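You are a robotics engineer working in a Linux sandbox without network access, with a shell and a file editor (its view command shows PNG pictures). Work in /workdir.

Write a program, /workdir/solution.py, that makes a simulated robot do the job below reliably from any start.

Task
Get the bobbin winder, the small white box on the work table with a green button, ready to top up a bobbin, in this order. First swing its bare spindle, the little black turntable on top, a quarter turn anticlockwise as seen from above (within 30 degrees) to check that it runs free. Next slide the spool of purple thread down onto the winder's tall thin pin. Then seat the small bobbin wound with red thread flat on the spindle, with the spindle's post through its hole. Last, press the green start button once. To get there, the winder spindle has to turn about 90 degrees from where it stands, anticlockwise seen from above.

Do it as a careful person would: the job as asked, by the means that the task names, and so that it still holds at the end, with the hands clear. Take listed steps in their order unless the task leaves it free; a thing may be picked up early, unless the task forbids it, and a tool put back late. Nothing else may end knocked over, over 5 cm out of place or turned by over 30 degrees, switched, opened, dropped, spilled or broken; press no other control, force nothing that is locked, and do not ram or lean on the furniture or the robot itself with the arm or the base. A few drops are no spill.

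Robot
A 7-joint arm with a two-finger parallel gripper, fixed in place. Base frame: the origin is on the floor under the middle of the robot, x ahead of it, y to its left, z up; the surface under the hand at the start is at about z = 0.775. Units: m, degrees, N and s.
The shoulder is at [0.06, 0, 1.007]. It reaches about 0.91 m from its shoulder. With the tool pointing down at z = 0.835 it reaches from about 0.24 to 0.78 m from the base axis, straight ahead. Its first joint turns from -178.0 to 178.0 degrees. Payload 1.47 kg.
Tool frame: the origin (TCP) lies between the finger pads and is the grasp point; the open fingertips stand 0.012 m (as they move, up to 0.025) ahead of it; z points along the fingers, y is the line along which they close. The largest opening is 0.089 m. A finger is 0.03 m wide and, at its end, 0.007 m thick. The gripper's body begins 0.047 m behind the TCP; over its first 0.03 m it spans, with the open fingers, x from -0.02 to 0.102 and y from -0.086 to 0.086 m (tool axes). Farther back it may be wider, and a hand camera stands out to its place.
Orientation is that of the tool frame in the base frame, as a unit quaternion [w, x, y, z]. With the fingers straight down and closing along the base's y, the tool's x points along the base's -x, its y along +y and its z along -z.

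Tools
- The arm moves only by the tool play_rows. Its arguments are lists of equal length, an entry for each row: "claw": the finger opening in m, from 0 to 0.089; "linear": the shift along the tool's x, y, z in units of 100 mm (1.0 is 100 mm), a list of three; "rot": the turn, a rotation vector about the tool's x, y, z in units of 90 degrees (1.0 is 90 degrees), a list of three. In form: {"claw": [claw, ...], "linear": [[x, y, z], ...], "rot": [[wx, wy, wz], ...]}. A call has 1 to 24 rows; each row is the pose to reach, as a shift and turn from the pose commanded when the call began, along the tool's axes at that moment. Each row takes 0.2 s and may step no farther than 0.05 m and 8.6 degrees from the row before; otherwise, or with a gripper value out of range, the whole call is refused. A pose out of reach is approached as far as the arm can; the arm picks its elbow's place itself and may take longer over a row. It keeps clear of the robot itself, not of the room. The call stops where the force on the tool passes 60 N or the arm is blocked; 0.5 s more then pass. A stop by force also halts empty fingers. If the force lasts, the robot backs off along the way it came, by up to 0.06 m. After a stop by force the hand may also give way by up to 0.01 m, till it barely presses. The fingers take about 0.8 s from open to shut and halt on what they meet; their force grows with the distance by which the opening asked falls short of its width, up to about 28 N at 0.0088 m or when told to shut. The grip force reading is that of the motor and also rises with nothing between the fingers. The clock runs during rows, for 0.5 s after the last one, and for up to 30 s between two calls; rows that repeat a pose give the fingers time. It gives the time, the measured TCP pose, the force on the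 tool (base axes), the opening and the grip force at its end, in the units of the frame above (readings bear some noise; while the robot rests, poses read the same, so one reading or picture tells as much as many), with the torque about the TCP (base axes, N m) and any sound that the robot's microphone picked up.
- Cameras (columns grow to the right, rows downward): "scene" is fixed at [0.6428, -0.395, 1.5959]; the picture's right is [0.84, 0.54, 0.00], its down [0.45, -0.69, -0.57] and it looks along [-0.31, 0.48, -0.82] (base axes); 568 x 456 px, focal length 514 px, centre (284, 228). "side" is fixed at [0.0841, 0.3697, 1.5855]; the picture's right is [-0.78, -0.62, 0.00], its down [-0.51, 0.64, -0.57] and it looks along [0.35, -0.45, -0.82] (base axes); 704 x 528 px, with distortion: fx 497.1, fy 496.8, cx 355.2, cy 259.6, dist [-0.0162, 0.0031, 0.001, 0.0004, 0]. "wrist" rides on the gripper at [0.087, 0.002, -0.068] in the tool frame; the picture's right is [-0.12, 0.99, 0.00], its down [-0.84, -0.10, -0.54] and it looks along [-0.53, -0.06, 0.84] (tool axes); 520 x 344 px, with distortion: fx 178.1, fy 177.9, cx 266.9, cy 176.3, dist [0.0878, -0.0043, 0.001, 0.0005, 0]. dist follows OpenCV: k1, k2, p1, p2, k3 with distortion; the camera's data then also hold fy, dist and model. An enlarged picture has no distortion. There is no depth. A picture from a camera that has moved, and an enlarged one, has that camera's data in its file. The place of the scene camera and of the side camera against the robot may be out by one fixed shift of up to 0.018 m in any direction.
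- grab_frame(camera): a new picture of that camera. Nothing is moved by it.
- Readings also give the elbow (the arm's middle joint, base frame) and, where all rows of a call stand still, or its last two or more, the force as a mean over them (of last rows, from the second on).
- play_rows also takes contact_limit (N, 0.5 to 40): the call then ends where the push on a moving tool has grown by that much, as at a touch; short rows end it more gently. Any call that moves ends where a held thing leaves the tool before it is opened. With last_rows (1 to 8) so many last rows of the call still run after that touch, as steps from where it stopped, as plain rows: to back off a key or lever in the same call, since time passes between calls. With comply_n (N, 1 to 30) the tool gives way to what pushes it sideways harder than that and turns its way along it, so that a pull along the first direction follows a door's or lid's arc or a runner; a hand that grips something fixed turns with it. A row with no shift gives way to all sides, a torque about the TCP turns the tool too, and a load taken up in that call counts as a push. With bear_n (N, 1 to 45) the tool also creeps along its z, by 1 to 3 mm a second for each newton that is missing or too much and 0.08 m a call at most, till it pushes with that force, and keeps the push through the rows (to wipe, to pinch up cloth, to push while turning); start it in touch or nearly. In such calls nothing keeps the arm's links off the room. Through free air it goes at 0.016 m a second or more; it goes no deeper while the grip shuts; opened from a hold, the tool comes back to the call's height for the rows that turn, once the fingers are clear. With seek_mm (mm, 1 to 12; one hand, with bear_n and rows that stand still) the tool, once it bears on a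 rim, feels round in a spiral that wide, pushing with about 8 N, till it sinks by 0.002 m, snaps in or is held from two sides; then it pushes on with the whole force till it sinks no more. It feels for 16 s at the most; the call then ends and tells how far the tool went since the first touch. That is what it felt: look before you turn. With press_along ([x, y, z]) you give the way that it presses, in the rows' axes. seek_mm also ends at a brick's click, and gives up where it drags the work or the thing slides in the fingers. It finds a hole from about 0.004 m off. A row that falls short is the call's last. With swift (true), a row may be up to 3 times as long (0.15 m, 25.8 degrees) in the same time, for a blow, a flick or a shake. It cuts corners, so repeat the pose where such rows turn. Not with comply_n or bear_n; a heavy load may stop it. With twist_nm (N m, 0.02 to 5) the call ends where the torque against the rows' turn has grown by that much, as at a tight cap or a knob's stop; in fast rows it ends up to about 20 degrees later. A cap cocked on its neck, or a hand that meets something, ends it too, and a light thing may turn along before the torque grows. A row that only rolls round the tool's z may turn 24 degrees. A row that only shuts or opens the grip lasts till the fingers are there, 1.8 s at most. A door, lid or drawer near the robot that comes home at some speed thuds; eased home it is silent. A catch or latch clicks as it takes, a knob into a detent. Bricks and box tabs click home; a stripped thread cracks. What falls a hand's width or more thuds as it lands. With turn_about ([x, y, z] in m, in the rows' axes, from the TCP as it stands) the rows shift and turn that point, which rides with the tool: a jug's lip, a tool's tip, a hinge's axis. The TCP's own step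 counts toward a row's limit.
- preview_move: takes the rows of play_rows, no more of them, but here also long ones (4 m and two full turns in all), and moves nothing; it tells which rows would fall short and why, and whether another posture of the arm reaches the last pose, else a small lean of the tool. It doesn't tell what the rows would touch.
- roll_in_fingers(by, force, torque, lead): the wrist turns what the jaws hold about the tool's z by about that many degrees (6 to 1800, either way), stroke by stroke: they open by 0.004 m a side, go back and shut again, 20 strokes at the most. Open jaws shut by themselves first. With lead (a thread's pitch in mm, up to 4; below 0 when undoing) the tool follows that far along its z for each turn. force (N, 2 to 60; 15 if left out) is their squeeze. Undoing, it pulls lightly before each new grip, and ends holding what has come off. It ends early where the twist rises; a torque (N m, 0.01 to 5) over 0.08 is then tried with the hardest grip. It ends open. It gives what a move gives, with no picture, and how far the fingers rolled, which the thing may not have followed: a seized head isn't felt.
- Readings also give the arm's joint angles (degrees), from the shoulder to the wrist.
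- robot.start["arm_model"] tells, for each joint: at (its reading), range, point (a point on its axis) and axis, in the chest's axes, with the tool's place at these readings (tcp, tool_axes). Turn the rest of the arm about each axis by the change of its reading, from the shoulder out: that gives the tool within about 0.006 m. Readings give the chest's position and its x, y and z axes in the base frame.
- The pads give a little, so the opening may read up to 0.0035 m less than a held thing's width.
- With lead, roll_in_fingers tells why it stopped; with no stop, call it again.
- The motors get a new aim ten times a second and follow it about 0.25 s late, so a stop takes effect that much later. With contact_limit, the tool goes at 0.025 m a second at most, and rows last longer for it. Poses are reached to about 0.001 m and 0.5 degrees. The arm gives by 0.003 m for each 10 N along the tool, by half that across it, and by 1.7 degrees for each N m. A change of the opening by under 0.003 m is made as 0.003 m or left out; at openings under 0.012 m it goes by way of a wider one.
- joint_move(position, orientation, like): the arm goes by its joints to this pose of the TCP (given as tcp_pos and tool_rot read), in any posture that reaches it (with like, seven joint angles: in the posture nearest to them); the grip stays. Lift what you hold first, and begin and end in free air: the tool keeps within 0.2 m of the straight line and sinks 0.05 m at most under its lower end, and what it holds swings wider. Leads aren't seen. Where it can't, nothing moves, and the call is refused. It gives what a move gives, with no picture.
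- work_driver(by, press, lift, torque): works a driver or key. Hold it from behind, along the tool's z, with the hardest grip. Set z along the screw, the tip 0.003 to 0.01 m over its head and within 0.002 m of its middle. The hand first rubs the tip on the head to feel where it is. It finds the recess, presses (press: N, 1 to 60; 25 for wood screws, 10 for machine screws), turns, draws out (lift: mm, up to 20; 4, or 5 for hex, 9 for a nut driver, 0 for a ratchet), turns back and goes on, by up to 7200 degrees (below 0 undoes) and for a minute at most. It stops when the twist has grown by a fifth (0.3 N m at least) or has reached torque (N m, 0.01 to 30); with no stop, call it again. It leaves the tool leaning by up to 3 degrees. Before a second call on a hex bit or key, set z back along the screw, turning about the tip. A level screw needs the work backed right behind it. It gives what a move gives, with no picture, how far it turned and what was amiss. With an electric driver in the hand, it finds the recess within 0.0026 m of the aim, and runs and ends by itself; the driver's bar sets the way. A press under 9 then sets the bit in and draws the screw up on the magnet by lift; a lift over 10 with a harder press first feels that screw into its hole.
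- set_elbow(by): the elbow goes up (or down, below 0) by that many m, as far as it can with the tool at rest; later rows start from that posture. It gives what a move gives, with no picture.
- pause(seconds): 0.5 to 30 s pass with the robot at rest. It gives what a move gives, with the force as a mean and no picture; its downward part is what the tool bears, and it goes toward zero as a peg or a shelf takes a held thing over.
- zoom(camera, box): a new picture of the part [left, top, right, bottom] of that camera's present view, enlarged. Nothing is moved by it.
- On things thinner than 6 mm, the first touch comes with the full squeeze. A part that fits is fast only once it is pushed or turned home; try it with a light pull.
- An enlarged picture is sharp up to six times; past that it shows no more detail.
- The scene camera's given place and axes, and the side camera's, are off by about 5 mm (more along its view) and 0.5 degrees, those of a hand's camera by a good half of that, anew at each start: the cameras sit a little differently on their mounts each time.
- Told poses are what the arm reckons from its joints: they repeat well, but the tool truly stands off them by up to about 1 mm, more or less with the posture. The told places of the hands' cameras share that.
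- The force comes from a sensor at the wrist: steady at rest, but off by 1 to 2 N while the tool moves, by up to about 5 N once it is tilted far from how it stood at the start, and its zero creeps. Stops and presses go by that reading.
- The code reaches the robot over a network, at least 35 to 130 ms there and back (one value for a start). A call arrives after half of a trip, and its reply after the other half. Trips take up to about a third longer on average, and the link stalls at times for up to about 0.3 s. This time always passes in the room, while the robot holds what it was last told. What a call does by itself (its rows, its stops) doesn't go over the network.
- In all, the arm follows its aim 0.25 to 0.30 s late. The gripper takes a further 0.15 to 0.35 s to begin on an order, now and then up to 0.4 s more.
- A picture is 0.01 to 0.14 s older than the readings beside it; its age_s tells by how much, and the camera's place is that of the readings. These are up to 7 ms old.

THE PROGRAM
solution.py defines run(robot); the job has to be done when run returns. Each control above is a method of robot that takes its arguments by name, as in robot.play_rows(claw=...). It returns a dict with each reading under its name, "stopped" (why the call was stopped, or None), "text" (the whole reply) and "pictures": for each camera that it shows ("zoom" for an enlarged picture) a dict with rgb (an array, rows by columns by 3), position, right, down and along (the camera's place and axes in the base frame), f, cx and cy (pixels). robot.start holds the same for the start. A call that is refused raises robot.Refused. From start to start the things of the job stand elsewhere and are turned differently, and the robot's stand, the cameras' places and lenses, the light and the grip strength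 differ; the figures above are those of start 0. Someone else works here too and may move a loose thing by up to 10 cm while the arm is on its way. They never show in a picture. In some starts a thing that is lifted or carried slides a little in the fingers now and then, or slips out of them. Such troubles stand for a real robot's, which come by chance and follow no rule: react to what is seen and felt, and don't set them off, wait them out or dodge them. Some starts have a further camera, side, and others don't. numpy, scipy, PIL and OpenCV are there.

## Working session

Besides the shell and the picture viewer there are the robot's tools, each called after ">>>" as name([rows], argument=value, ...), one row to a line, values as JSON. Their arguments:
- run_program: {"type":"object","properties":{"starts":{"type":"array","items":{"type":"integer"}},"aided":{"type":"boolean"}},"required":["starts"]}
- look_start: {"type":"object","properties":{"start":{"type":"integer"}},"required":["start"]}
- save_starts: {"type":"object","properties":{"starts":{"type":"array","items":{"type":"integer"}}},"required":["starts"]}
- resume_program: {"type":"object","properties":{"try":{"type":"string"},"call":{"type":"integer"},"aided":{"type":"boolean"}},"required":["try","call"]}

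Start 0 reads:
time: 0.0
tcp_pos: [0.3679, -0.2812, 1.1007]
tool_rot: [0.0, 0.0, 1.0, -0.001]
wrist_force: [0.0, 0.0, 0.0]
moment: [0.0, 0.0, 0.0]
grip_width: 0.0887
grasp_force: 0.0
joint angles: [-32.7, -11.8, -8.5, 107.4, -1.8, 84.2, 139.2]
elbow: [0.048, -0.002, 1.3042]
chest position: [-0.0001, 0.0001, 1.0071]
chest axes: [[1.0, -0.0002, 0.0], [0.0002, 1.0, 0.0], [0.0, 0.0, 1.0]]
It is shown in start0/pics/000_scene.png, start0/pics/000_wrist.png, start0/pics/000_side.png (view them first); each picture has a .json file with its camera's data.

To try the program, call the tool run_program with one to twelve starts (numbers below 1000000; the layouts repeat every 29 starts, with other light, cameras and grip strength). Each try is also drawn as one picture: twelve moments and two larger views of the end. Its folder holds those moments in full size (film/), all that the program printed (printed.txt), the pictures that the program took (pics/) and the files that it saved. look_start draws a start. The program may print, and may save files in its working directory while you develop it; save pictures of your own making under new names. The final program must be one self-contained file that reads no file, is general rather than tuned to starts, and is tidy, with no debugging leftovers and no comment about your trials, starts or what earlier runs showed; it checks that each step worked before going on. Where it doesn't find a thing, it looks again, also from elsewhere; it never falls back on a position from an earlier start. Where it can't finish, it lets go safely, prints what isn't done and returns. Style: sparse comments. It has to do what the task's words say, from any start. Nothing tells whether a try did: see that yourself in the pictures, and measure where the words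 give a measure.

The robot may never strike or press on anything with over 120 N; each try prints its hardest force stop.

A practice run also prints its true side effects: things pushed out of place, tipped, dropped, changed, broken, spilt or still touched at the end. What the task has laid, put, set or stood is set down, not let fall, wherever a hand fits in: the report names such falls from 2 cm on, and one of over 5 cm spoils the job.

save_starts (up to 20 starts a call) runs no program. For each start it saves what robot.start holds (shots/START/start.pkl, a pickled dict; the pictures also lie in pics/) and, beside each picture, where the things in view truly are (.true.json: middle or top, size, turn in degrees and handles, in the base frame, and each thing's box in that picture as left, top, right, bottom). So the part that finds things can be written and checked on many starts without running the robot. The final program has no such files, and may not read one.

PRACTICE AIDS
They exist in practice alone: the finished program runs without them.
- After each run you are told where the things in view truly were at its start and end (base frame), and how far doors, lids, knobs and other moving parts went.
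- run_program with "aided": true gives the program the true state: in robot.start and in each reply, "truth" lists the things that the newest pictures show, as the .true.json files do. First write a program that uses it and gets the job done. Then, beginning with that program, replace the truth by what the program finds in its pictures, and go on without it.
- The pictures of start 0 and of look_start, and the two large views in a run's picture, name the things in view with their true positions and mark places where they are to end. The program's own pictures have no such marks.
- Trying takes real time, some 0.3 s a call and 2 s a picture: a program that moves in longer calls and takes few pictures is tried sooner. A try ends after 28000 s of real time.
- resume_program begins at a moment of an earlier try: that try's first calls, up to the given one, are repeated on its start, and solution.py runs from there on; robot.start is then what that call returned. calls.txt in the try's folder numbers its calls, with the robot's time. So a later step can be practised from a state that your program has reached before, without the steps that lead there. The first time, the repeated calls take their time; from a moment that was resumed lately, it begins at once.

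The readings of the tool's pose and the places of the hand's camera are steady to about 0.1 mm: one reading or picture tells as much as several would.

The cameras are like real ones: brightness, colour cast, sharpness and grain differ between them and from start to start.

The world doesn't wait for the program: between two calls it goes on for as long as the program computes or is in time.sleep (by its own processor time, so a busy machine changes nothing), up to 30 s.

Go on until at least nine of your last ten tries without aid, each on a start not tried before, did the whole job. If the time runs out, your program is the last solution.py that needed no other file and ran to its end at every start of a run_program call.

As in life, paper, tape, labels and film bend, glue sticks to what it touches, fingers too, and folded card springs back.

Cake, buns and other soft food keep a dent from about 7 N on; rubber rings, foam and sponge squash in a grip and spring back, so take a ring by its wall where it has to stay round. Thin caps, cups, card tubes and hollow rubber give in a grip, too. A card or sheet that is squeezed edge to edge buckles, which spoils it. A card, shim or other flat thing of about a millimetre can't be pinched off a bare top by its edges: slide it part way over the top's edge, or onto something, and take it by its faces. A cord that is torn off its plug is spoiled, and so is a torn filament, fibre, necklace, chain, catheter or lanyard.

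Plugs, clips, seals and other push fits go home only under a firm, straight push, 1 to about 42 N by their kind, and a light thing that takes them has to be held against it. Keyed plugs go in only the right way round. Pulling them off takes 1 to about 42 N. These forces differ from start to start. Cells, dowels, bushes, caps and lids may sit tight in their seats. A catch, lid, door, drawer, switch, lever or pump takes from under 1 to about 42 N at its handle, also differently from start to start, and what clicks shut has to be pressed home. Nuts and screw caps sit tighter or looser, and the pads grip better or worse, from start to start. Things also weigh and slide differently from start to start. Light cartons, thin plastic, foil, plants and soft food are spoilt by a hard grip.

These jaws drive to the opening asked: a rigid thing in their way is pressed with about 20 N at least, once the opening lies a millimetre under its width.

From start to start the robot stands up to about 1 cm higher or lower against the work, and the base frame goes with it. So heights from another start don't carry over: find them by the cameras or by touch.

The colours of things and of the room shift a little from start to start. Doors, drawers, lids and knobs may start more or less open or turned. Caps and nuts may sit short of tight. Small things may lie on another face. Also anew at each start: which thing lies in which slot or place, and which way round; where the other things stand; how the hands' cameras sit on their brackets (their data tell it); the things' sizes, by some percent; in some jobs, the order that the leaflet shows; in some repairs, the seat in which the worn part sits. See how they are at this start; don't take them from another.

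```bash
cd /workdir; ls -laR . | head -50; for f in start0/pics/*.json; do echo $f; cat $f; echo; done; nproc; free -g; python3 -c "import cv2,scipy,numpy;print(cv2.__version__,scipy.__version__,numpy.__version__)"; pip list 2>/dev/null
```

```text
.:
total 16
drwxr-xr-x  4 agent agent 4096 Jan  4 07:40 .
drwxr-xr-x 22 root  root  4096 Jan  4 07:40 ..
drwxr-xr-x  2 agent agent 4096 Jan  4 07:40 pics
drwxr-xr-x  3 agent agent 4096 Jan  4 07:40 start0

./pics:
total 8
drwxr-xr-x 2 agent agent 4096 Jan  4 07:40 .
drwxr-xr-x 4 agent agent 4096 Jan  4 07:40 ..

./start0:
total 12
drwxr-xr-x 3 agent agent 4096 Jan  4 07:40 .
drwxr-xr-x 4 agent agent 4096 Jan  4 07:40 ..
drwxr-xr-x 2 agent agent 4096 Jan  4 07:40 pics

./start0/pics:
total 1204
drwxr-xr-x 2 agent agent   4096 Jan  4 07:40 .
drwxr-xr-x 3 agent agent   4096 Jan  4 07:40 ..
-rw-r--r-- 1 agent agent    196 Jan  1  1970 000_scene.json
-rw-r--r-- 1 agent agent 384194 Jan  1  1970 000_scene.png
-rw-r--r-- 1 agent agent    275 Jan  1  1970 000_side.json
-rw-r--r-- 1 agent agent 540965 Jan  1  1970 000_side.png
-rw-r--r-- 1 agent agent    275 Jan  1  1970 000_wrist.json
-rw-r--r-- 1 agent agent 280651 Jan  1  1970 000_wrist.png
start0/pics/000_scene.json
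{"position": [0.6428, -0.395, 1.5959], "right": [0.8397, 0.5431, 0.0], "down": [0.4474, -0.6917, -0.5669], "along": [-0.3079, 0.476, -0.8238], "f": 514.5, "cx": 284.0, "cy": 228.0, "age_s": 0.029}
start0/pics/000_side.json
{"position": [0.0841, 0.3697, 1.5855], "right": [-0.7848, -0.6197, 0.0], "down": [-0.509, 0.6446, -0.5704], "along": [0.3535, -0.4477, -0.8214], "f": 497.1, "cx": 355.2, "cy": 259.6, "fy": 496.8, "dist": [-0.0162, 0.0031, 0.001, 0.0004, 0], "model": "radial", "age_s": 0.035}
start0/pics/000_wrist.json
{"position": [0.281, -0.2786, 1.1684], "right": [0.1158, 0.9933, 0.0002], "down": [0.8373, -0.0978, 0.538], "along": [0.5343, -0.0621, -0.8429], "f": 178.1, "cx": 266.9, "cy": 176.3, "fy": 177.9, "dist": [0.0878, -0.0043, 0.001, 0.0005, 0], "model": "radial", "age_s": 0.027}
2
               total        used        free      shared  buff/cache   available
Mem:               3           0           3           0           0           3
Swap:              0           0           0
4.12.0 1.16.1 2.3.5
```

View /workdir/start0/pics/000_scene.png

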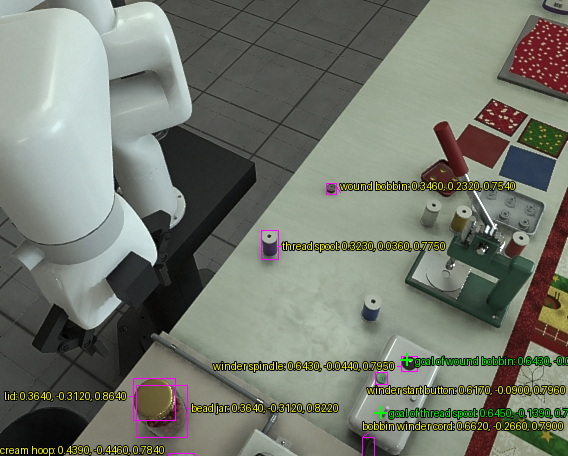

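View /workdir/start0/pics/000_wrist.png

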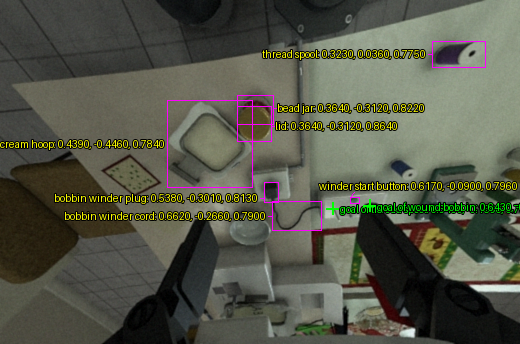

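View /workdir/start0/pics/000_side.png

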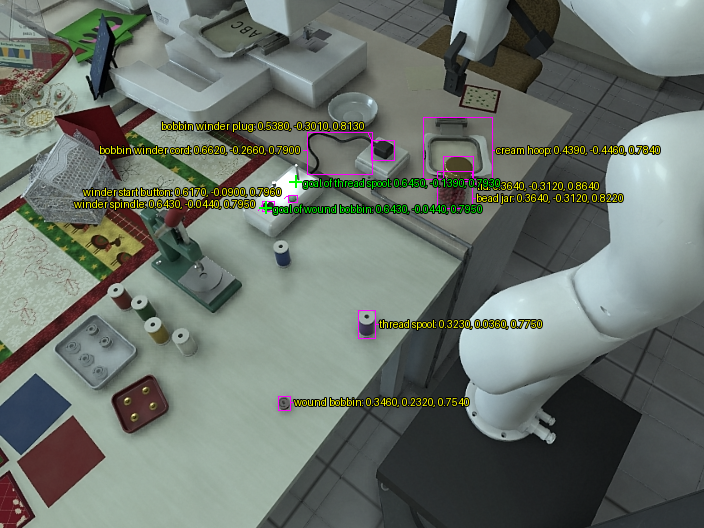

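>>> save_starts(starts=[0,1,2,3,4,5,6,7,8,9,10,11,12,13,14])

```text
shots/0: start.pkl, pics/000_scene.true.json, pics/000_wrist.true.json, pics/000_side.true.json
shots/1: start.pkl, pics/000_scene.true.json, pics/000_wrist.true.json, pics/000_side.true.json
shots/2: start.pkl, pics/000_scene.true.json, pics/000_wrist.true.json, pics/000_side.true.json
shots/3: start.pkl, pics/000_scene.true.json, pics/000_wrist.true.json, pics/000_side.true.json
shots/4: start.pkl, pics/000_scene.true.json, pics/000_wrist.true.json, pics/000_side.true.json
shots/5: start.pkl, pics/000_scene.true.json, pics/000_wrist.true.json, pics/000_side.true.json
shots/6: start.pkl, pics/000_scene.true.json, pics/000_wrist.true.json, pics/000_side.true.json
shots/7: start.pkl, pics/000_scene.true.json, pics/000_wrist.true.json, pics/000_side.true.json
shots/8: start.pkl, pics/000_scene.true.json, pics/000_wrist.true.json, pics/000_side.true.json
shots/9: start.pkl, pics/000_scene.true.json, pics/000_wrist.true.json, pics/000_side.true.json
shots/10: start.pkl, pics/000_scene.true.json, pics/000_wrist.true.json, pics/000_side.true.json
shots/11: start.pkl, pics/000_scene.true.json, pics/000_wrist.true.json, pics/000_side.true.json
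shots/12: start.pkl, pics/000_scene.true.json, pics/000_wrist.true.json, pics/000_side.true.json
shots/13: start.pkl, pics/000_scene.true.json, pics/000_wrist.true.json, pics/000_side.true.json
shots/14: start.pkl, pics/000_scene.true.json, pics/000_wrist.true.json, pics/000_side.true.json
```

```bash
cd /workdir; ls shots/0 shots/0/pics; cat shots/0/pics/000_scene.true.json; echo; cat shots/0/pics/000_side.true.json; echo; python3 -c "
import pickle
d=pickle.load(open('shots/0/start.pkl','rb'))
for k,v in d.items():
    if k=='pictures':
        for c,p in v.items(): print(c,{a:(b if a!='rgb' else b.shape) for a,b in p.items()})
    else: print(k,v)
"
```

```text
shots/0:
pics
start.pkl

shots/0/pics:
000_scene.json
000_scene.png
000_scene.true.json
000_side.json
000_side.png
000_side.true.json
000_wrist.json
000_wrist.png
000_wrist.true.json
{"time_s": 0.0, "things": [{"name": "winder spindle", "centre": [0.643, -0.044, 0.795], "moves": "turns", "axis": [0.0, 0.0, 1.0], "pivot": [0.643, -0.044, 0.793], "now": -0.0, "shut_open": [0.0, 360.0], "box": [401, 356, 417, 371]}, {"name": "thread spool", "centre": [0.323, 0.036, 0.775], "size": [0.031, 0.03, 0.054], "yaw": 49.0, "tilt": 0, "foot_top_z": [0.748, 0.802], "box": [261, 230, 278, 259]}, {"name": "winder spool pin", "top": [0.645, -0.139, 0.793], "size": [0.036, 0.036], "yaw": -179.0}, {"name": "wound bobbin", "centre": [0.346, 0.232, 0.754], "size": [0.02, 0.02, 0.012], "yaw": -96.0, "tilt": 0, "foot_top_z": [0.748, 0.76], "box": [326, 183, 336, 194]}, {"name": "winder bobbin seat", "top": [0.643, -0.044, 0.795], "size": [0.026, 0.026], "yaw": -179.0}, {"name": "winder start button", "centre": [0.617, -0.09, 0.796], "handles": [[0.617, -0.09, 0.798]], "moves": "slides", "axis": [0.0, 0.0, -1.0], "now": -0.0, "shut_open":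 [0.0, 0.003], "box": [375, 372, 387, 384]}, {"name": "lid", "centre": [0.364, -0.312, 0.864], "size": [0.054, 0.054, 0.015], "yaw": 135.0, "tilt": 0, "foot_top_z": [0.857, 0.872], "box": [133, 378, 175, 420]}, {"name": "bead jar", "centre": [0.364, -0.312, 0.822], "size": [0.064, 0.064, 0.093], "yaw": 135.0, "tilt": 0, "foot_top_z": [0.775, 0.868], "box": [136, 385, 187, 437]}, {"name": "bobbin winder plug", "centre": [0.538, -0.301, 0.813], "size": [0.032, 0.036, 0.045], "yaw": 91.0, "tilt": 0, "foot_top_z": [0.791, 0.836]}, {"name": "cream hoop", "centre": [0.439, -0.446, 0.784], "size": [0.19, 0.15, 0.018], "yaw": -54.0, "tilt": 0, "foot_top_z": [0.775, 0.793], "box": [169, 453, 194, 456]}, {"name": "bobbin winder cord", "centre": [0.662, -0.266, 0.79], "corners": [[0.708, -0.295, 0.778], [0.727, -0.266, 0.778], [0.645, -0.174, 0.782], [0.567, -0.301, 0.823]], "top_z": 0.829, "box": [362, 437, 374, 456]}]}
{"time_s": 0.0, "things": [{"name": "winder spindle", "centre": [0.643, -0.044, 0.795], "moves": "turns", "axis": [0.0, 0.0, 1.0], "pivot": [0.643, -0.044, 0.793], "now": -0.0, "shut_open": [0.0, 360.0], "box": [262, 201, 274, 211]}, {"name": "thread spool", "centre": [0.323, 0.036, 0.775], "size": [0.031, 0.03, 0.054], "yaw": 49.0, "tilt": 0, "foot_top_z": [0.748, 0.802], "box": [358, 310, 375, 338]}, {"name": "winder spool pin", "top": [0.645, -0.139, 0.793], "size": [0.036, 0.036], "yaw": -179.0}, {"name": "wound bobbin", "centre": [0.346, 0.232, 0.754], "size": [0.02, 0.02, 0.012], "yaw": -96.0, "tilt": 0, "foot_top_z": [0.748, 0.76], "box": [278, 396, 290, 410]}, {"name": "winder bobbin seat", "top": [0.643, -0.044, 0.795], "size": [0.026, 0.026], "yaw": -179.0}, {"name": "winder start button", "centre": [0.617, -0.09, 0.796], "handles": [[0.617, -0.09, 0.798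]], "moves": "slides", "axis": [0.0, 0.0, -1.0], "now": -0.0, "shut_open": [0.0, 0.003], "box": [288, 195, 297, 202]}, {"name": "lid", "centre": [0.364, -0.312, 0.864], "size": [0.054, 0.054, 0.015], "yaw": 135.0, "tilt": 0, "foot_top_z": [0.857, 0.872], "box": [443, 156, 473, 181]}, {"name": "bead jar", "centre": [0.364, -0.312, 0.822], "size": [0.064, 0.064, 0.093], "yaw": 135.0, "tilt": 0, "foot_top_z": [0.775, 0.868], "box": [437, 171, 472, 208]}, {"name": "bobbin winder plug", "centre": [0.538, -0.301, 0.813], "size": [0.032, 0.036, 0.045], "yaw": 91.0, "tilt": 0, "foot_top_z": [0.791, 0.836], "box": [371, 140, 394, 160]}, {"name": "cream hoop", "centre": [0.439, -0.446, 0.784], "size": [0.19, 0.15, 0.018], "yaw": -54.0, "tilt": 0, "foot_top_z": [0.775, 0.793], "box": [423, 117, 492, 179]}, {"name": "bobbin winder cord", "centre": [0.662, -0.266, 0.79], "corners": [[0.708, -0.295, 0.778], [0.727, -0.266, 0.778], [0.645, -0.174, 0.782], [0.567, -0.301, 0.823]], "top_z": 0.829, "box": [307, 132, 372, 174]}]}
stopped None
text time: 0.0
tcp_pos: [0.3679, -0.2812, 1.1007]
tool_rot: [0.0, 0.0, 1.0, -0.001]
wrist_force: [0.0, 0.0, 0.0]
moment: [0.0, 0.0, 0.0]
grip_width: 0.0887
grasp_force: 0.0
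joint angles: [-32.7, -11.8, -8.5, 107.4, -1.8, 84.2, 139.2]
elbow: [0.048, -0.002, 1.3042]
chest position: [-0.0001, 0.0001, 1.0071]
chest axes: [[1.0, -0.0002, 0.0], [0.0002, 1.0, 0.0], [0.0, 0.0, 1.0]]
time 0.0
tcp_pos [0.3679, -0.2812, 1.1007]
tool_rot [0.0, 0.0, 1.0, -0.001]
wrist_force [0.0, 0.0, 0.0]
moment [0.0, 0.0, 0.0]
grip_width 0.0887
grasp_force 0.0
joint angles [-32.7, -11.8, -8.5, 107.4, -1.8, 84.2, 139.2]
elbow [0.048, -0.002, 1.3042]
chest position [-0.0001, 0.0001, 1.0071]
chest axes [[1.0, -0.0002, 0.0], [0.0002, 1.0, 0.0], [0.0, 0.0, 1.0]]
scene {'position': array([ 0.6428, -0.395 ,  1.5959]), 'right': array([0.8397, 0.5431, 0.    ]), 'down': array([ 0.4474, -0.6917, -0.5669]), 'along': array([-0.3079,  0.476 , -0.8238]), 'f': 514.5, 'cx': 284.0, 'cy': 228.0, 'age_s': 0.029, 'rgb': (456, 568, 3)}
wrist {'position': array([ 0.281 , -0.2786,  1.1684]), 'right': array([1.158e-01, 9.933e-01, 2.000e-04]), 'down': array([ 0.8373, -0.0978,  0.538 ]), 'along': array([ 0.5343, -0.0621, -0.8429]), 'f': 178.1, 'cx': 266.9, 'cy': 176.3, 'fy': 177.9, 'dist': array([ 0.0878, -0.0043,  0.001 ,  0.0005,  0.    ]), 'model': 'radial', 'age_s': 0.027, 'rgb': (344, 520, 3)}
side {'position': array([0.0841, 0.3697, 1.5855]), 'right': array([-0.7848, -0.6197,  0.    ]), 'down': array([-0.509 ,  0.6446, -0.5704]), 'along': array([ 0.3535, -0.4477, -0.8214]), 'f': 497.1, 'cx': 355.2, 'cy': 259.6, 'fy': 496.8, 'dist': array([-0.0162,  0.0031,  0.001 ,  0.0004,  0.    ]), 'model': 'radial', 'age_s': 0.035, 'rgb': (528, 704, 3)}
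arm_model {'at': [-32.72, -11.83, -8.47, 107.42, -1.77, 84.22, 139.16], 'range': [[-175.0, 175.0], [-116.0, 118.0], [-175.0, 175.0], [-3.0, 181.0], [-175.0, 175.0], [-95.0, 178.0], [-175.0, 175.0]], 'point': [[0.06, 0.0, 0.0], [0.06, 0.0, 0.0], [0.0095, 0.0325, 0.2868], [0.048, -0.0015, 0.2974], [0.3102, -0.2312, 0.3404], [0.3102, -0.2312, 0.3404], [0.3678, -0.2809, 0.2435]], 'axis': [[0.0, 0.0, 1.0], [0.5405, 0.8414, 0.0], [-0.1725, 0.1108, 0.9788], [0.6558, 0.7543, 0.0302], [0.7529, -0.6506, -0.0995], [0.6538, 0.7567, -0.0005], [0.0005, -0.0011, -1.0]], 'slides': [False, False, False, False, False, False, False], 'tcp': [0.3678, -0.2811, 0.0937], 'tool_axes': [[-1.0, -0.0002, -0.0005], [-0.0002, 1.0, -0.0011], [0.0005, -0.0011, -1.0]]}
```

```bash
cd /workdir; cat > tr.py <<'E'
import json,glob,pickle,os
def truth(s):
    T={}
    for f in sorted(glob.glob(f'/workdir/shots/{s}/pics/*.true.json')):
        for t in json.load(open(f))['things']: T.setdefault(t['name'],t)
    return T
def start(s): return pickle.load(open(f'/workdir/shots/{s}/start.pkl','rb'))
E
python3 -c "
from tr import *
import numpy as np
for s in range(15):
    T=truth(s); d=start(s)
    print(s,d['tcp_pos'],d['tool_rot'],d['joint angles'],{c:(p['rgb'].shape[:2],p['f'],p['position'].round(2).tolist()) for c,p in d['pictures'].items()})
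    for n,t in T.items():
        print('    ',n,t.get('centre',t.get('top')),t.get('size'),t.get('yaw'),t.get('tilt'),t.get('now'),t.get('foot_top_z'))
"
python3 -c "
from tr import *
import numpy as np,cv2
for cam in ['scene','side','wrist']:
  for k in range(0,15,6):
    ims=[cv2.resize(start(s)['pictures'][cam]['rgb'],(640,480)) if s<15 else np.zeros((480,640,3),np.uint8) for s in range(k,k+6)]
    cv2.imwrite(f'pics/m_{cam}_{k}.png',np.vstack([np.hstack(ims[:3]),np.hstack(ims[3:])])[:,:,::-1])
"
```

```text
0 [0.3679, -0.2812, 1.1007] [0.0, 0.0, 1.0, -0.001] [-32.7, -11.8, -8.5, 107.4, -1.8, 84.2, 139.2] {'scene': ((456, 568), 514.5, [0.64, -0.4, 1.6]), 'wrist': ((344, 520), 178.1, [0.28, -0.28, 1.17]), 'side': ((528, 704), 497.1, [0.08, 0.37, 1.59])}
     winder spindle [0.643, -0.044, 0.795] None None None -0.0 None
     thread spool [0.323, 0.036, 0.775] [0.031, 0.03, 0.054] 49.0 0 None [0.748, 0.802]
     winder spool pin [0.645, -0.139, 0.793] [0.036, 0.036] -179.0 None None None
     wound bobbin [0.346, 0.232, 0.754] [0.02, 0.02, 0.012] -96.0 0 None [0.748, 0.76]
     winder bobbin seat [0.643, -0.044, 0.795] [0.026, 0.026] -179.0 None None None
     winder start button [0.617, -0.09, 0.796] None None None -0.0 None
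     lid [0.364, -0.312, 0.864] [0.054, 0.054, 0.015] 135.0 0 None [0.857, 0.872]
     bead jar [0.364, -0.312, 0.822] [0.064, 0.064, 0.093] 135.0 0 None [0.775, 0.868]
     bobbin winder plug [0.538, -0.301, 0.813] [0.032, 0.036, 0.045] 91.0 0 None [0.791, 0.836]
     cream hoop [0.439, -0.446, 0.784] [0.19, 0.15, 0.018] -54.0 0 None [0.775, 0.793]
     bobbin winder cord [0.662, -0.266, 0.79] None None None None None
1 [0.4239, 0.0659, 1.0505] [0.001, -0.002, 1.0, 0.0] [83.7, -43.5, -52.2, 122.0, -33.0, 88.4, -138.6] {'scene': ((456, 568), 626.4, [0.53, -0.62, 1.45]), 'wrist': ((344, 520), 195.8, [0.34, 0.07, 1.12]), 'side': ((528, 704), 708.2, [0.7, 0.39, 1.45])}
     winder spindle [0.631, -0.153, 0.789] None None None -0.0 None
     thread spool [0.388, -0.201, 0.768] [0.031, 0.03, 0.054] 74.0 0 None [0.741, 0.795]
     winder spool pin [0.621, -0.247, 0.786] [0.036, 0.036] 174.0 None None None
     wound bobbin [0.515, 0.028, 0.747] [0.02, 0.02, 0.012] -162.0 0 None [0.741, 0.753]
     winder bobbin seat [0.631, -0.153, 0.788] [0.026, 0.026] 174.0 None None None
     winder start button [0.599, -0.194, 0.789] None None None -0.0 None
     snap press lever [0.624, 0.062, 0.97] None None None -0.0 None
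     press ram [0.642, 0.042, 0.863] None None None -0.0 None
     snap stud [0.536, 0.269, 0.748] [0.013, 0.013, 0.005] 155.0 0 None [0.745, 0.75]
     stud dish [0.559, 0.278, 0.747] [0.083, 0.083, 0.011] 155.0 0 None [0.741, 0.753]
2 [0.2312, 0.2828, 1.0547] [0.0, 0.0, 1.0, 0.001] [59.2, -29.1, -0.3, 129.8, -0.1, 79.3, -121.0] {'scene': ((456, 568), 564.9, [0.82, 0.54, 1.42]), 'wrist': ((344, 520), 206.3, [0.14, 0.28, 1.12]), 'side': ((528, 704), 744.3, [-0.0, 0.84, 1.42])}
     winder spindle [0.445, 0.548, 0.79] None None None -0.0 None
     thread spool [0.272, 0.56, 0.769] [0.031, 0.03, 0.054] 126.0 0 None [0.742, 0.796]
     winder spool pin [0.519, 0.49, 0.787] [0.036, 0.036] -128.0 None None None
     wound bobbin [0.272, 0.493, 0.748] [0.02, 0.02, 0.012] 162.0 0 None [0.742, 0.754]
     winder bobbin seat [0.445, 0.548, 0.789] [0.026, 0.026] -128.0 None None None
     winder start button [0.463, 0.499, 0.79] None None None -0.0 None
     lid [0.416, 0.141, 0.858] [0.054, 0.054, 0.015] -141.0 0 None [0.851, 0.866]
     bead jar [0.416, 0.141, 0.816] [0.064, 0.064, 0.093] -141.0 0 None [0.769, 0.862]
     snap press lever [0.259, 0.656, 0.971] None None None -0.0 None
     bobbin winder plug [0.577, 0.304, 0.807] [0.032, 0.036, 0.045] 142.0 0 None [0.785, 0.83]
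     press ram [0.285, 0.661, 0.864] None None None -0.0 None
     bobbin winder [0.48, 0.521, 0.787] [0.09, 0.17, 0.09] -128.0 0 None [0.742, 0.833]
3 [0.4079, -0.2191, 1.0603] [0.0, 0.0, 1.0, 0.0] [-41.2, -13.4, 7.9, 115.5, 1.9, 77.8, 146.1] {'scene': ((456, 568), 494.4, [0.82, -0.41, 1.46]), 'wrist': ((344, 520), 193.9, [0.32, -0.21, 1.13]), 'side': ((528, 704), 722.5, [-0.2, 0.62, 1.69])}
     winder spindle [0.65, -0.042, 0.788] None None None -0.0 None
     thread spool [0.379, 0.225, 0.768] [0.031, 0.03, 0.054] -140.0 0 None [0.741, 0.795]
     winder spool pin [0.655, -0.137, 0.786] [0.036, 0.036] -177.0 None None None
     wound bobbin [0.608, 0.053, 0.747] [0.02, 0.02, 0.012] 101.0 0 None [0.741, 0.753]
     winder bobbin seat [0.65, -0.042, 0.788] [0.026, 0.026] -177.0 None None None
     winder start button [0.625, -0.089, 0.788] None None None -0.0 None
     lid [0.345, -0.306, 0.857] [0.054, 0.054, 0.015] -147.0 0 None [0.849, 0.864]
     bead jar [0.345, -0.306, 0.814] [0.064, 0.064, 0.093] -147.0 0 None [0.768, 0.861]
     bobbin winder plug [0.554, -0.303, 0.806] [0.032, 0.036, 0.045] 93.0 0 None [0.783, 0.828]
     cream hoop [0.428, -0.464, 0.777] [0.197, 0.155, 0.018] -125.0 0 None [0.768, 0.786]
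     bobbin winder cord [0.676, -0.263, 0.782] None None None None None
     bobbin winder [0.652, -0.087, 0.786] [0.09, 0.17, 0.09] -177.0 0 None [0.741, 0.831]
     snap press lever [0.608, 0.168, 0.97] None None None -0.0 None
4 [0.4173, 0.3248, 1.0756] [0.0, -0.001, 1.0, 0.0] [41.4, 0.8, 0.8, 98.2, 0.0, 81.1, -137.9] {'scene': ((456, 568), 477.0, [0.79, -0.36, 1.5]), 'wrist': ((344, 520), 173.2, [0.32, 0.33, 1.14]), 'side': ((528, 704), 729.7, [0.81, 0.49, 1.51])}
     winder spindle [0.638, -0.083, 0.789] None None None -0.0 None
     thread spool [0.327, 0.115, 0.768] [0.031, 0.03, 0.054] -159.0 0 None [0.741, 0.795]
     winder spool pin [0.632, -0.178, 0.786] [0.036, 0.036] 177.0 None None None
     wound bobbin [0.52, -0.072, 0.747] [0.02, 0.02, 0.012] 64.0 0 None [0.741, 0.753]
     winder bobbin seat [0.638, -0.083, 0.788] [0.026, 0.026] 177.0 None None None
     winder start button [0.608, -0.127, 0.789] None None None -0.0 None
     snap press lever [0.62, 0.13, 0.97] None None None -0.0 None
     stud dish [0.544, 0.338, 0.747] [0.084, 0.084, 0.011] -149.0 0 None [0.741, 0.753]
     press ram [0.639, 0.112, 0.863] None None None -0.0 None
     clear bobbin [0.663, 0.35, 0.751] [0.02, 0.02, 0.012] 177.0 0 None [0.745, 0.757]
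     card blank [0.654, 0.452, 0.742] [0.1, 0.1, 0.001] -173.0 0 None [0.741, 0.742]
5 [0.3719, -0.276, 1.0761] [0.001, 0.0, 1.0, -0.002] [-35.4, -12.3, -5.4, 112.0, -1.2, 80.0, 139.5] {'scene': ((456, 568), 597.1, [0.99, -0.37, 1.35]), 'wrist': ((344, 520), 191.6, [0.28, -0.28, 1.14]), 'side': ((528, 704), 722.5, [-0.04, -0.51, 1.36])}
     winder spindle [0.64, 0.012, 0.797] None None None -0.0 None
     thread spool [0.478, -0.028, 0.776] [0.031, 0.03, 0.054] -25.0 0 None [0.749, 0.803]
     winder spool pin [0.646, -0.083, 0.794] [0.036, 0.036] -177.0 None None None
     wound bobbin [0.385, 0.406, 0.755] [0.02, 0.02, 0.012] 129.0 0 None [0.749, 0.761]
     winder bobbin seat [0.64, 0.012, 0.796] [0.026, 0.026] -177.0 None None None
     winder start button [0.616, -0.035, 0.797] None None None -0.0 None
     lid [0.364, -0.292, 0.865] [0.054, 0.054, 0.015] 157.0 0 None [0.858, 0.873]
     bead jar [0.364, -0.292, 0.823] [0.064, 0.064, 0.093] 157.0 0 None [0.776, 0.869]
     bobbin winder plug [0.545, -0.249, 0.814] [0.032, 0.036, 0.045] 93.0 0 None [0.792, 0.837]
     cream hoop [0.476, -0.416, 0.785] [0.194, 0.153, 0.018] -69.0 0 None [0.776, 0.794]
     bobbin winder cord [0.667, -0.209, 0.791] None None None None None
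     bead dish [0.701, -0.358, 0.795] [0.12, 0.117, 0.037] 148.0 0 None [0.776, 0.813]
6 [0.0636, 0.4604, 1.0299] [0.0, 0.0, 1.0, 0.0] [89.4, -3.6, 0.2, 110.5, 0.0, 73.0, -90.4] {'scene': ((456, 568), 558.1, [0.53, 0.86, 1.53]), 'wrist': ((344, 520), 209.9, [-0.03, 0.47, 1.09]), 'side': ((528, 704), 643.5, [0.89, 0.13, 1.4])}
     winder spindle [0.554, 0.451, 0.796] None None None -0.0 None
     thread spool [0.424, 0.314, 0.776] [0.031, 0.03, 0.054] -85.0 0 None [0.749, 0.803]
     winder spool pin [0.617, 0.379, 0.794] [0.036, 0.036] -139.0 None None None
     wound bobbin [0.252, 0.482, 0.755] [0.02, 0.02, 0.012] 127.0 0 None [0.749, 0.761]
     winder bobbin seat [0.554, 0.451, 0.796] [0.026, 0.026] -139.0 None None None
     winder start button [0.563, 0.399, 0.797] None None None -0.0 None
     snap stud [0.149, 0.662, 0.756] [0.013, 0.013, 0.005] -109.0 0 None [0.753, 0.758]
     snap press lever [0.393, 0.592, 0.978] None None None -0.0 None
     stud dish [0.171, 0.673, 0.755] [0.084, 0.084, 0.012] -109.0 0 None [0.749, 0.761]
     press ram [0.419, 0.592, 0.87] None None None -0.0 None
7 [0.2768, -0.2906, 1.0764] [0.0, 0.0, 1.0, 0.0] [-51.8, -22.5, -1.1, 121.1, -0.4, 81.4, 127.1] {'scene': ((456, 568), 626.4, [0.65, -0.7, 1.36]), 'wrist': ((344, 520), 191.1, [0.19, -0.29, 1.14]), 'side': ((528, 704), 654.8, [0.84, 0.43, 1.4])}
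     winder spindle [0.656, -0.026, 0.785] None None None -0.0 None
     thread spool [0.294, 0.128, 0.765] [0.031, 0.03, 0.054] -144.0 0 None [0.738, 0.792]
     winder spool pin [0.664, -0.121, 0.783] [0.036, 0.036] -175.0 None None None
     wound bobbin [0.533, -0.039, 0.744] [0.02, 0.02, 0.012] 151.0 0 None [0.738, 0.75]
     winder bobbin seat [0.656, -0.026, 0.785] [0.026, 0.026] -175.0 None None None
     winder start button [0.633, -0.073, 0.785] None None None -0.0 None
     lid [0.393, -0.301, 0.854] [0.054, 0.054, 0.015] 157.0 0 None [0.846, 0.861]
     bead jar [0.393, -0.301, 0.811] [0.064, 0.064, 0.093] 157.0 0 None [0.765, 0.858]
     bobbin winder plug [0.567, -0.289, 0.803] [0.032, 0.036, 0.045] 95.0 0 None [0.78, 0.825]
     cream hoop [0.444, -0.525, 0.774] [0.203, 0.16, 0.019] -121.0 0 None [0.765, 0.784]
8 [0.3884, 0.0203, 1.0899] [-0.001, 0.0, 1.0, -0.001] [77.7, -51.1, -44.5, 120.9, -33.5, 99.0, -139.7] {'scene': ((456, 568), 626.4, [-0.06, 1.03, 1.52]), 'wrist': ((344, 520), 223.4, [0.3, 0.02, 1.15]), 'side': ((528, 704), 641.7, [0.88, 0.65, 1.34])}
     winder spindle [0.645, -0.064, 0.796] None None None -0.0 None
     thread spool [0.377, -0.095, 0.776] [0.031, 0.03, 0.054] -69.0 0 None [0.749, 0.803]
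     winder spool pin [0.642, -0.159, 0.794] [0.036, 0.036] 179.0 None None None
     wound bobbin [0.47, 0.372, 0.755] [0.02, 0.02, 0.012] -171.0 0 None [0.749, 0.761]
     winder bobbin seat [0.645, -0.064, 0.796] [0.026, 0.026] 179.0 None None None
     winder start button [0.616, -0.108, 0.797] None None None -0.0 None
     snap press lever [0.619, 0.149, 0.978] None None None -0.0 None
     press ram [0.639, 0.131, 0.871] None None None -0.0 None
     lid [0.324, -0.312, 0.865] [0.054, 0.054, 0.015] -141.0 0 None [0.858, 0.873]
     bobbin winder [0.643, -0.109, 0.794] [0.09, 0.17, 0.09] 179.0 0 None [0.749, 0.84]
     bead jar [0.324, -0.312, 0.823] [0.064, 0.064, 0.093] -141.0 0 None [0.776, 0.869]
9 [0.3798, 0.0952, 1.115] [0.001, 0.0, 1.0, -0.001] [70.4, -36.8, -35.8, 117.3, -20.6, 93.7, -141.0] {'scene': ((456, 568), 563.9, [-0.29, 0.6, 1.35]), 'wrist': ((344, 520), 216.0, [0.3, 0.1, 1.18]), 'side': ((528, 704), 628.5, [0.75, 0.81, 1.34])}
     winder spindle [0.449, 0.504, 0.795] None None None -0.0 None
     thread spool [0.174, 0.53, 0.775] [0.031, 0.03, 0.054] -90.0 0 None [0.748, 0.802]
     winder spool pin [0.521, 0.442, 0.793] [0.036, 0.036] -131.0 None None None
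     wound bobbin [0.342, 0.358, 0.754] [0.02, 0.02, 0.012] -14.0 0 None [0.748, 0.76]
     winder bobbin seat [0.449, 0.504, 0.795] [0.026, 0.026] -131.0 None None None
     winder start button [0.466, 0.454, 0.796] None None None -0.0 None
     lid [0.431, 0.16, 0.864] [0.054, 0.054, 0.015] -83.0 0 None [0.857, 0.872]
     bead jar [0.431, 0.16, 0.822] [0.064, 0.064, 0.093] -83.0 0 None [0.775, 0.868]
     bobbin winder plug [0.569, 0.254, 0.813] [0.032, 0.036, 0.045] 139.0 0 None [0.79, 0.836]
     cream hoop [0.579, 0.075, 0.784] [0.197, 0.156, 0.018] -7.0 0 None [0.775, 0.794]
10 [0.394, -0.1592, 1.046] [-0.001, -0.001, 1.0, 0.0] [-33.7, -21.4, 6.9, 124.9, 2.6, 76.4, 152.0] {'scene': ((456, 568), 595.4, [0.81, 0.29, 1.51]), 'wrist': ((344, 520), 200.8, [0.3, -0.16, 1.12]), 'side': ((528, 704), 600.3, [0.18, 0.39, 1.51])}
     winder spindle [0.631, -0.044, 0.783] None None None -0.0 None
     thread spool [0.525, 0.099, 0.763] [0.031, 0.03, 0.054] -143.0 0 None [0.736, 0.79]
     winder spool pin [0.632, -0.139, 0.781] [0.036, 0.036] -179.0 None None None
     wound bobbin [0.494, 0.19, 0.742] [0.02, 0.02, 0.012] -43.0 0 None [0.736, 0.747]
     winder bobbin seat [0.631, -0.044, 0.783] [0.026, 0.026] -179.0 None None None
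     winder start button [0.605, -0.089, 0.783] None None None -0.0 None
     lid [0.301, -0.322, 0.852] [0.054, 0.054, 0.015] -161.0 0 None [0.844, 0.859]
     bobbin winder plug [0.524, -0.3, 0.801] [0.032, 0.036, 0.045] 91.0 0 None [0.778, 0.823]
     bead jar [0.301, -0.322, 0.809] [0.064, 0.064, 0.093] -161.0 0 None [0.763, 0.856]
     bobbin winder [0.632, -0.089, 0.781] [0.09, 0.17, 0.09] -179.0 0 None [0.736, 0.826]
     bobbin winder cord [0.648, -0.265, 0.777] None None None None None
     snap press lever [0.599, 0.168, 0.965] None None None -0.0 None
     cream hoop [0.436, -0.46, 0.772] [0.188, 0.148, 0.018] -29.0 0 None [0.763, 0.78]
     press ram [0.62, 0.151, 0.857] None None None -0.0 None
11 [0.4629, -0.0087, 1.016] [0.0, 0.002, 1.0, 0.001] [62.7, -27.0, -53.8, 122.9, -22.2, 75.0, -161.7] {'scene': ((456, 568), 468.0, [0.16, 0.77, 1.55]), 'wrist': ((344, 520), 185.7, [0.37, -0.01, 1.08]), 'side': ((528, 704), 623.7, [0.87, 0.2, 1.55])}
     winder spindle [0.554, 0.439, 0.786] None None None -0.0 None
     thread spool [0.239, 0.576, 0.766] [0.031, 0.03, 0.054] -174.0 0 None [0.739, 0.793]
     winder spool pin [0.62, 0.371, 0.784] [0.036, 0.036] -136.0 None None None
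     wound bobbin [0.399, 0.492, 0.745] [0.02, 0.02, 0.012] 29.0 0 None [0.739, 0.751]
     winder bobbin seat [0.554, 0.439, 0.786] [0.026, 0.026] -136.0 None None None
     winder start button [0.566, 0.388, 0.787] None None None -0.0 None
     lid [0.52, 0.11, 0.855] [0.054, 0.054, 0.015] -137.0 0 None [0.848, 0.863]
     bead jar [0.52, 0.11, 0.813] [0.064, 0.064, 0.093] -137.0 0 None [0.766, 0.859]
     bobbin winder plug [0.652, 0.18, 0.804] [0.032, 0.036, 0.045] 134.0 0 None [0.781, 0.827]
     cream hoop [0.701, -0.01, 0.775] [0.201, 0.158, 0.019] -74.0 0 None [0.766, 0.785]
12 [0.4784, 0.2364, 0.9991] [0.0, 0.001, 1.0, -0.001] [21.2, 1.0, 8.4, 110.5, -0.2, 68.6, -150.3] {'scene': ((456, 568), 562.8, [-0.35, 0.71, 1.34]), 'wrist': ((344, 520), 164.7, [0.39, 0.23, 1.07]), 'side': ((528, 704), 621.0, [0.56, 0.79, 1.54])}
     winder spindle [0.498, 0.493, 0.785] None None None -0.0 None
     thread spool [0.062, 0.409, 0.765] [0.031, 0.03, 0.054] -147.0 0 None [0.738, 0.792]
     winder spool pin [0.571, 0.433, 0.783] [0.036, 0.036] -129.0 None None None
     wound bobbin [0.427, 0.419, 0.744] [0.02, 0.02, 0.012] -13.0 0 None [0.738, 0.75]
     winder bobbin seat [0.498, 0.493, 0.785] [0.026, 0.026] -129.0 None None None
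     winder start button [0.515, 0.444, 0.786] None None None -0.0 None
     lid [0.51, 0.095, 0.854] [0.054, 0.054, 0.015] -117.0 0 None [0.847, 0.862]
     bobbin winder plug [0.625, 0.246, 0.803] [0.032, 0.036, 0.045] 141.0 0 None [0.781, 0.826]
     bead jar [0.51, 0.095, 0.812] [0.064, 0.064, 0.093] -117.0 0 None [0.765, 0.858]
     bobbin winder cord [0.678, 0.364, 0.78] None None None None None
     bobbin winder [0.533, 0.465, 0.783] [0.09, 0.17, 0.09] -129.0 0 None [0.738, 0.829]
     cream hoop [0.696, 0.019, 0.774] [0.198, 0.156, 0.019] -37.0 0 None [0.765, 0.784]
     snap press lever [0.315, 0.604, 0.967] None None None -0.0 None
     bead dish [0.819, 0.31, 0.783] [0.12, 0.117, 0.037] -166.0 0 None [0.765, 0.802]
     press ram [0.341, 0.609, 0.86] None None None -0.0 None
13 [0.2679, 0.3701, 1.1058] [0.0, 0.0, 1.0, -0.001] [60.0, -10.0, 0.6, 104.9, 0.1, 85.1, -119.4] {'scene': ((456, 568), 521.6, [0.67, 0.68, 1.55]), 'wrist': ((344, 520), 195.8, [0.18, 0.37, 1.17]), 'side': ((528, 704), 682.6, [-0.28, 0.57, 1.37])}
     winder spindle [0.554, 0.454, 0.798] None None None -0.0 None
     thread spool [0.422, 0.214, 0.778] [0.031, 0.03, 0.054] -102.0 0 None [0.751, 0.805]
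     winder spool pin [0.624, 0.39, 0.796] [0.036, 0.036] -133.0 None None None
     wound bobbin [0.229, 0.454, 0.757] [0.02, 0.02, 0.012] 37.0 0 None [0.751, 0.763]
     winder bobbin seat [0.554, 0.454, 0.798] [0.026, 0.026] -133.0 None None None
     winder start button [0.569, 0.404, 0.799] None None None -0.0 None
     snap press lever [0.378, 0.577, 0.98] None None None -0.0 None
     press ram [0.405, 0.58, 0.872] None None None -0.0 None
14 [0.4698, 0.0739, 1.0568] [0.0, -0.001, 1.0, 0.0] [89.9, -34.3, -61.2, 113.4, -29.7, 85.5, -144.0] {'scene': ((456, 568), 516.8, [0.77, 0.72, 1.51]), 'wrist': ((344, 520), 198.1, [0.39, 0.07, 1.12]), 'side': ((528, 704), 725.6, [0.91, -0.01, 1.42])}
     winder spindle [0.509, 0.504, 0.783] None None None -0.0 None
     thread spool [0.325, 0.213, 0.763] [0.031, 0.03, 0.054] -141.0 0 None [0.736, 0.79]
     winder spool pin [0.581, 0.442, 0.781] [0.036, 0.036] -131.0 None None None
     wound bobbin [0.042, 0.446, 0.742] [0.02, 0.02, 0.012] -47.0 0 None [0.736, 0.747]
     winder bobbin seat [0.509, 0.504, 0.783] [0.026, 0.026] -131.0 None None None
     winder start button [0.526, 0.455, 0.783] None None None -0.0 None
     lid [0.514, 0.118, 0.852] [0.054, 0.054, 0.015] -150.0 0 None [0.844, 0.859]
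     bead jar [0.514, 0.118, 0.809] [0.064, 0.064, 0.093] -150.0 0 None [0.763, 0.856]
     bobbin winder plug [0.631, 0.255, 0.801] [0.032, 0.036, 0.045] 139.0 0 None [0.778, 0.823]
     cream hoop [0.662, 0.05, 0.772] [0.198, 0.156, 0.019] -20.0 0 None [0.763, 0.781]
```

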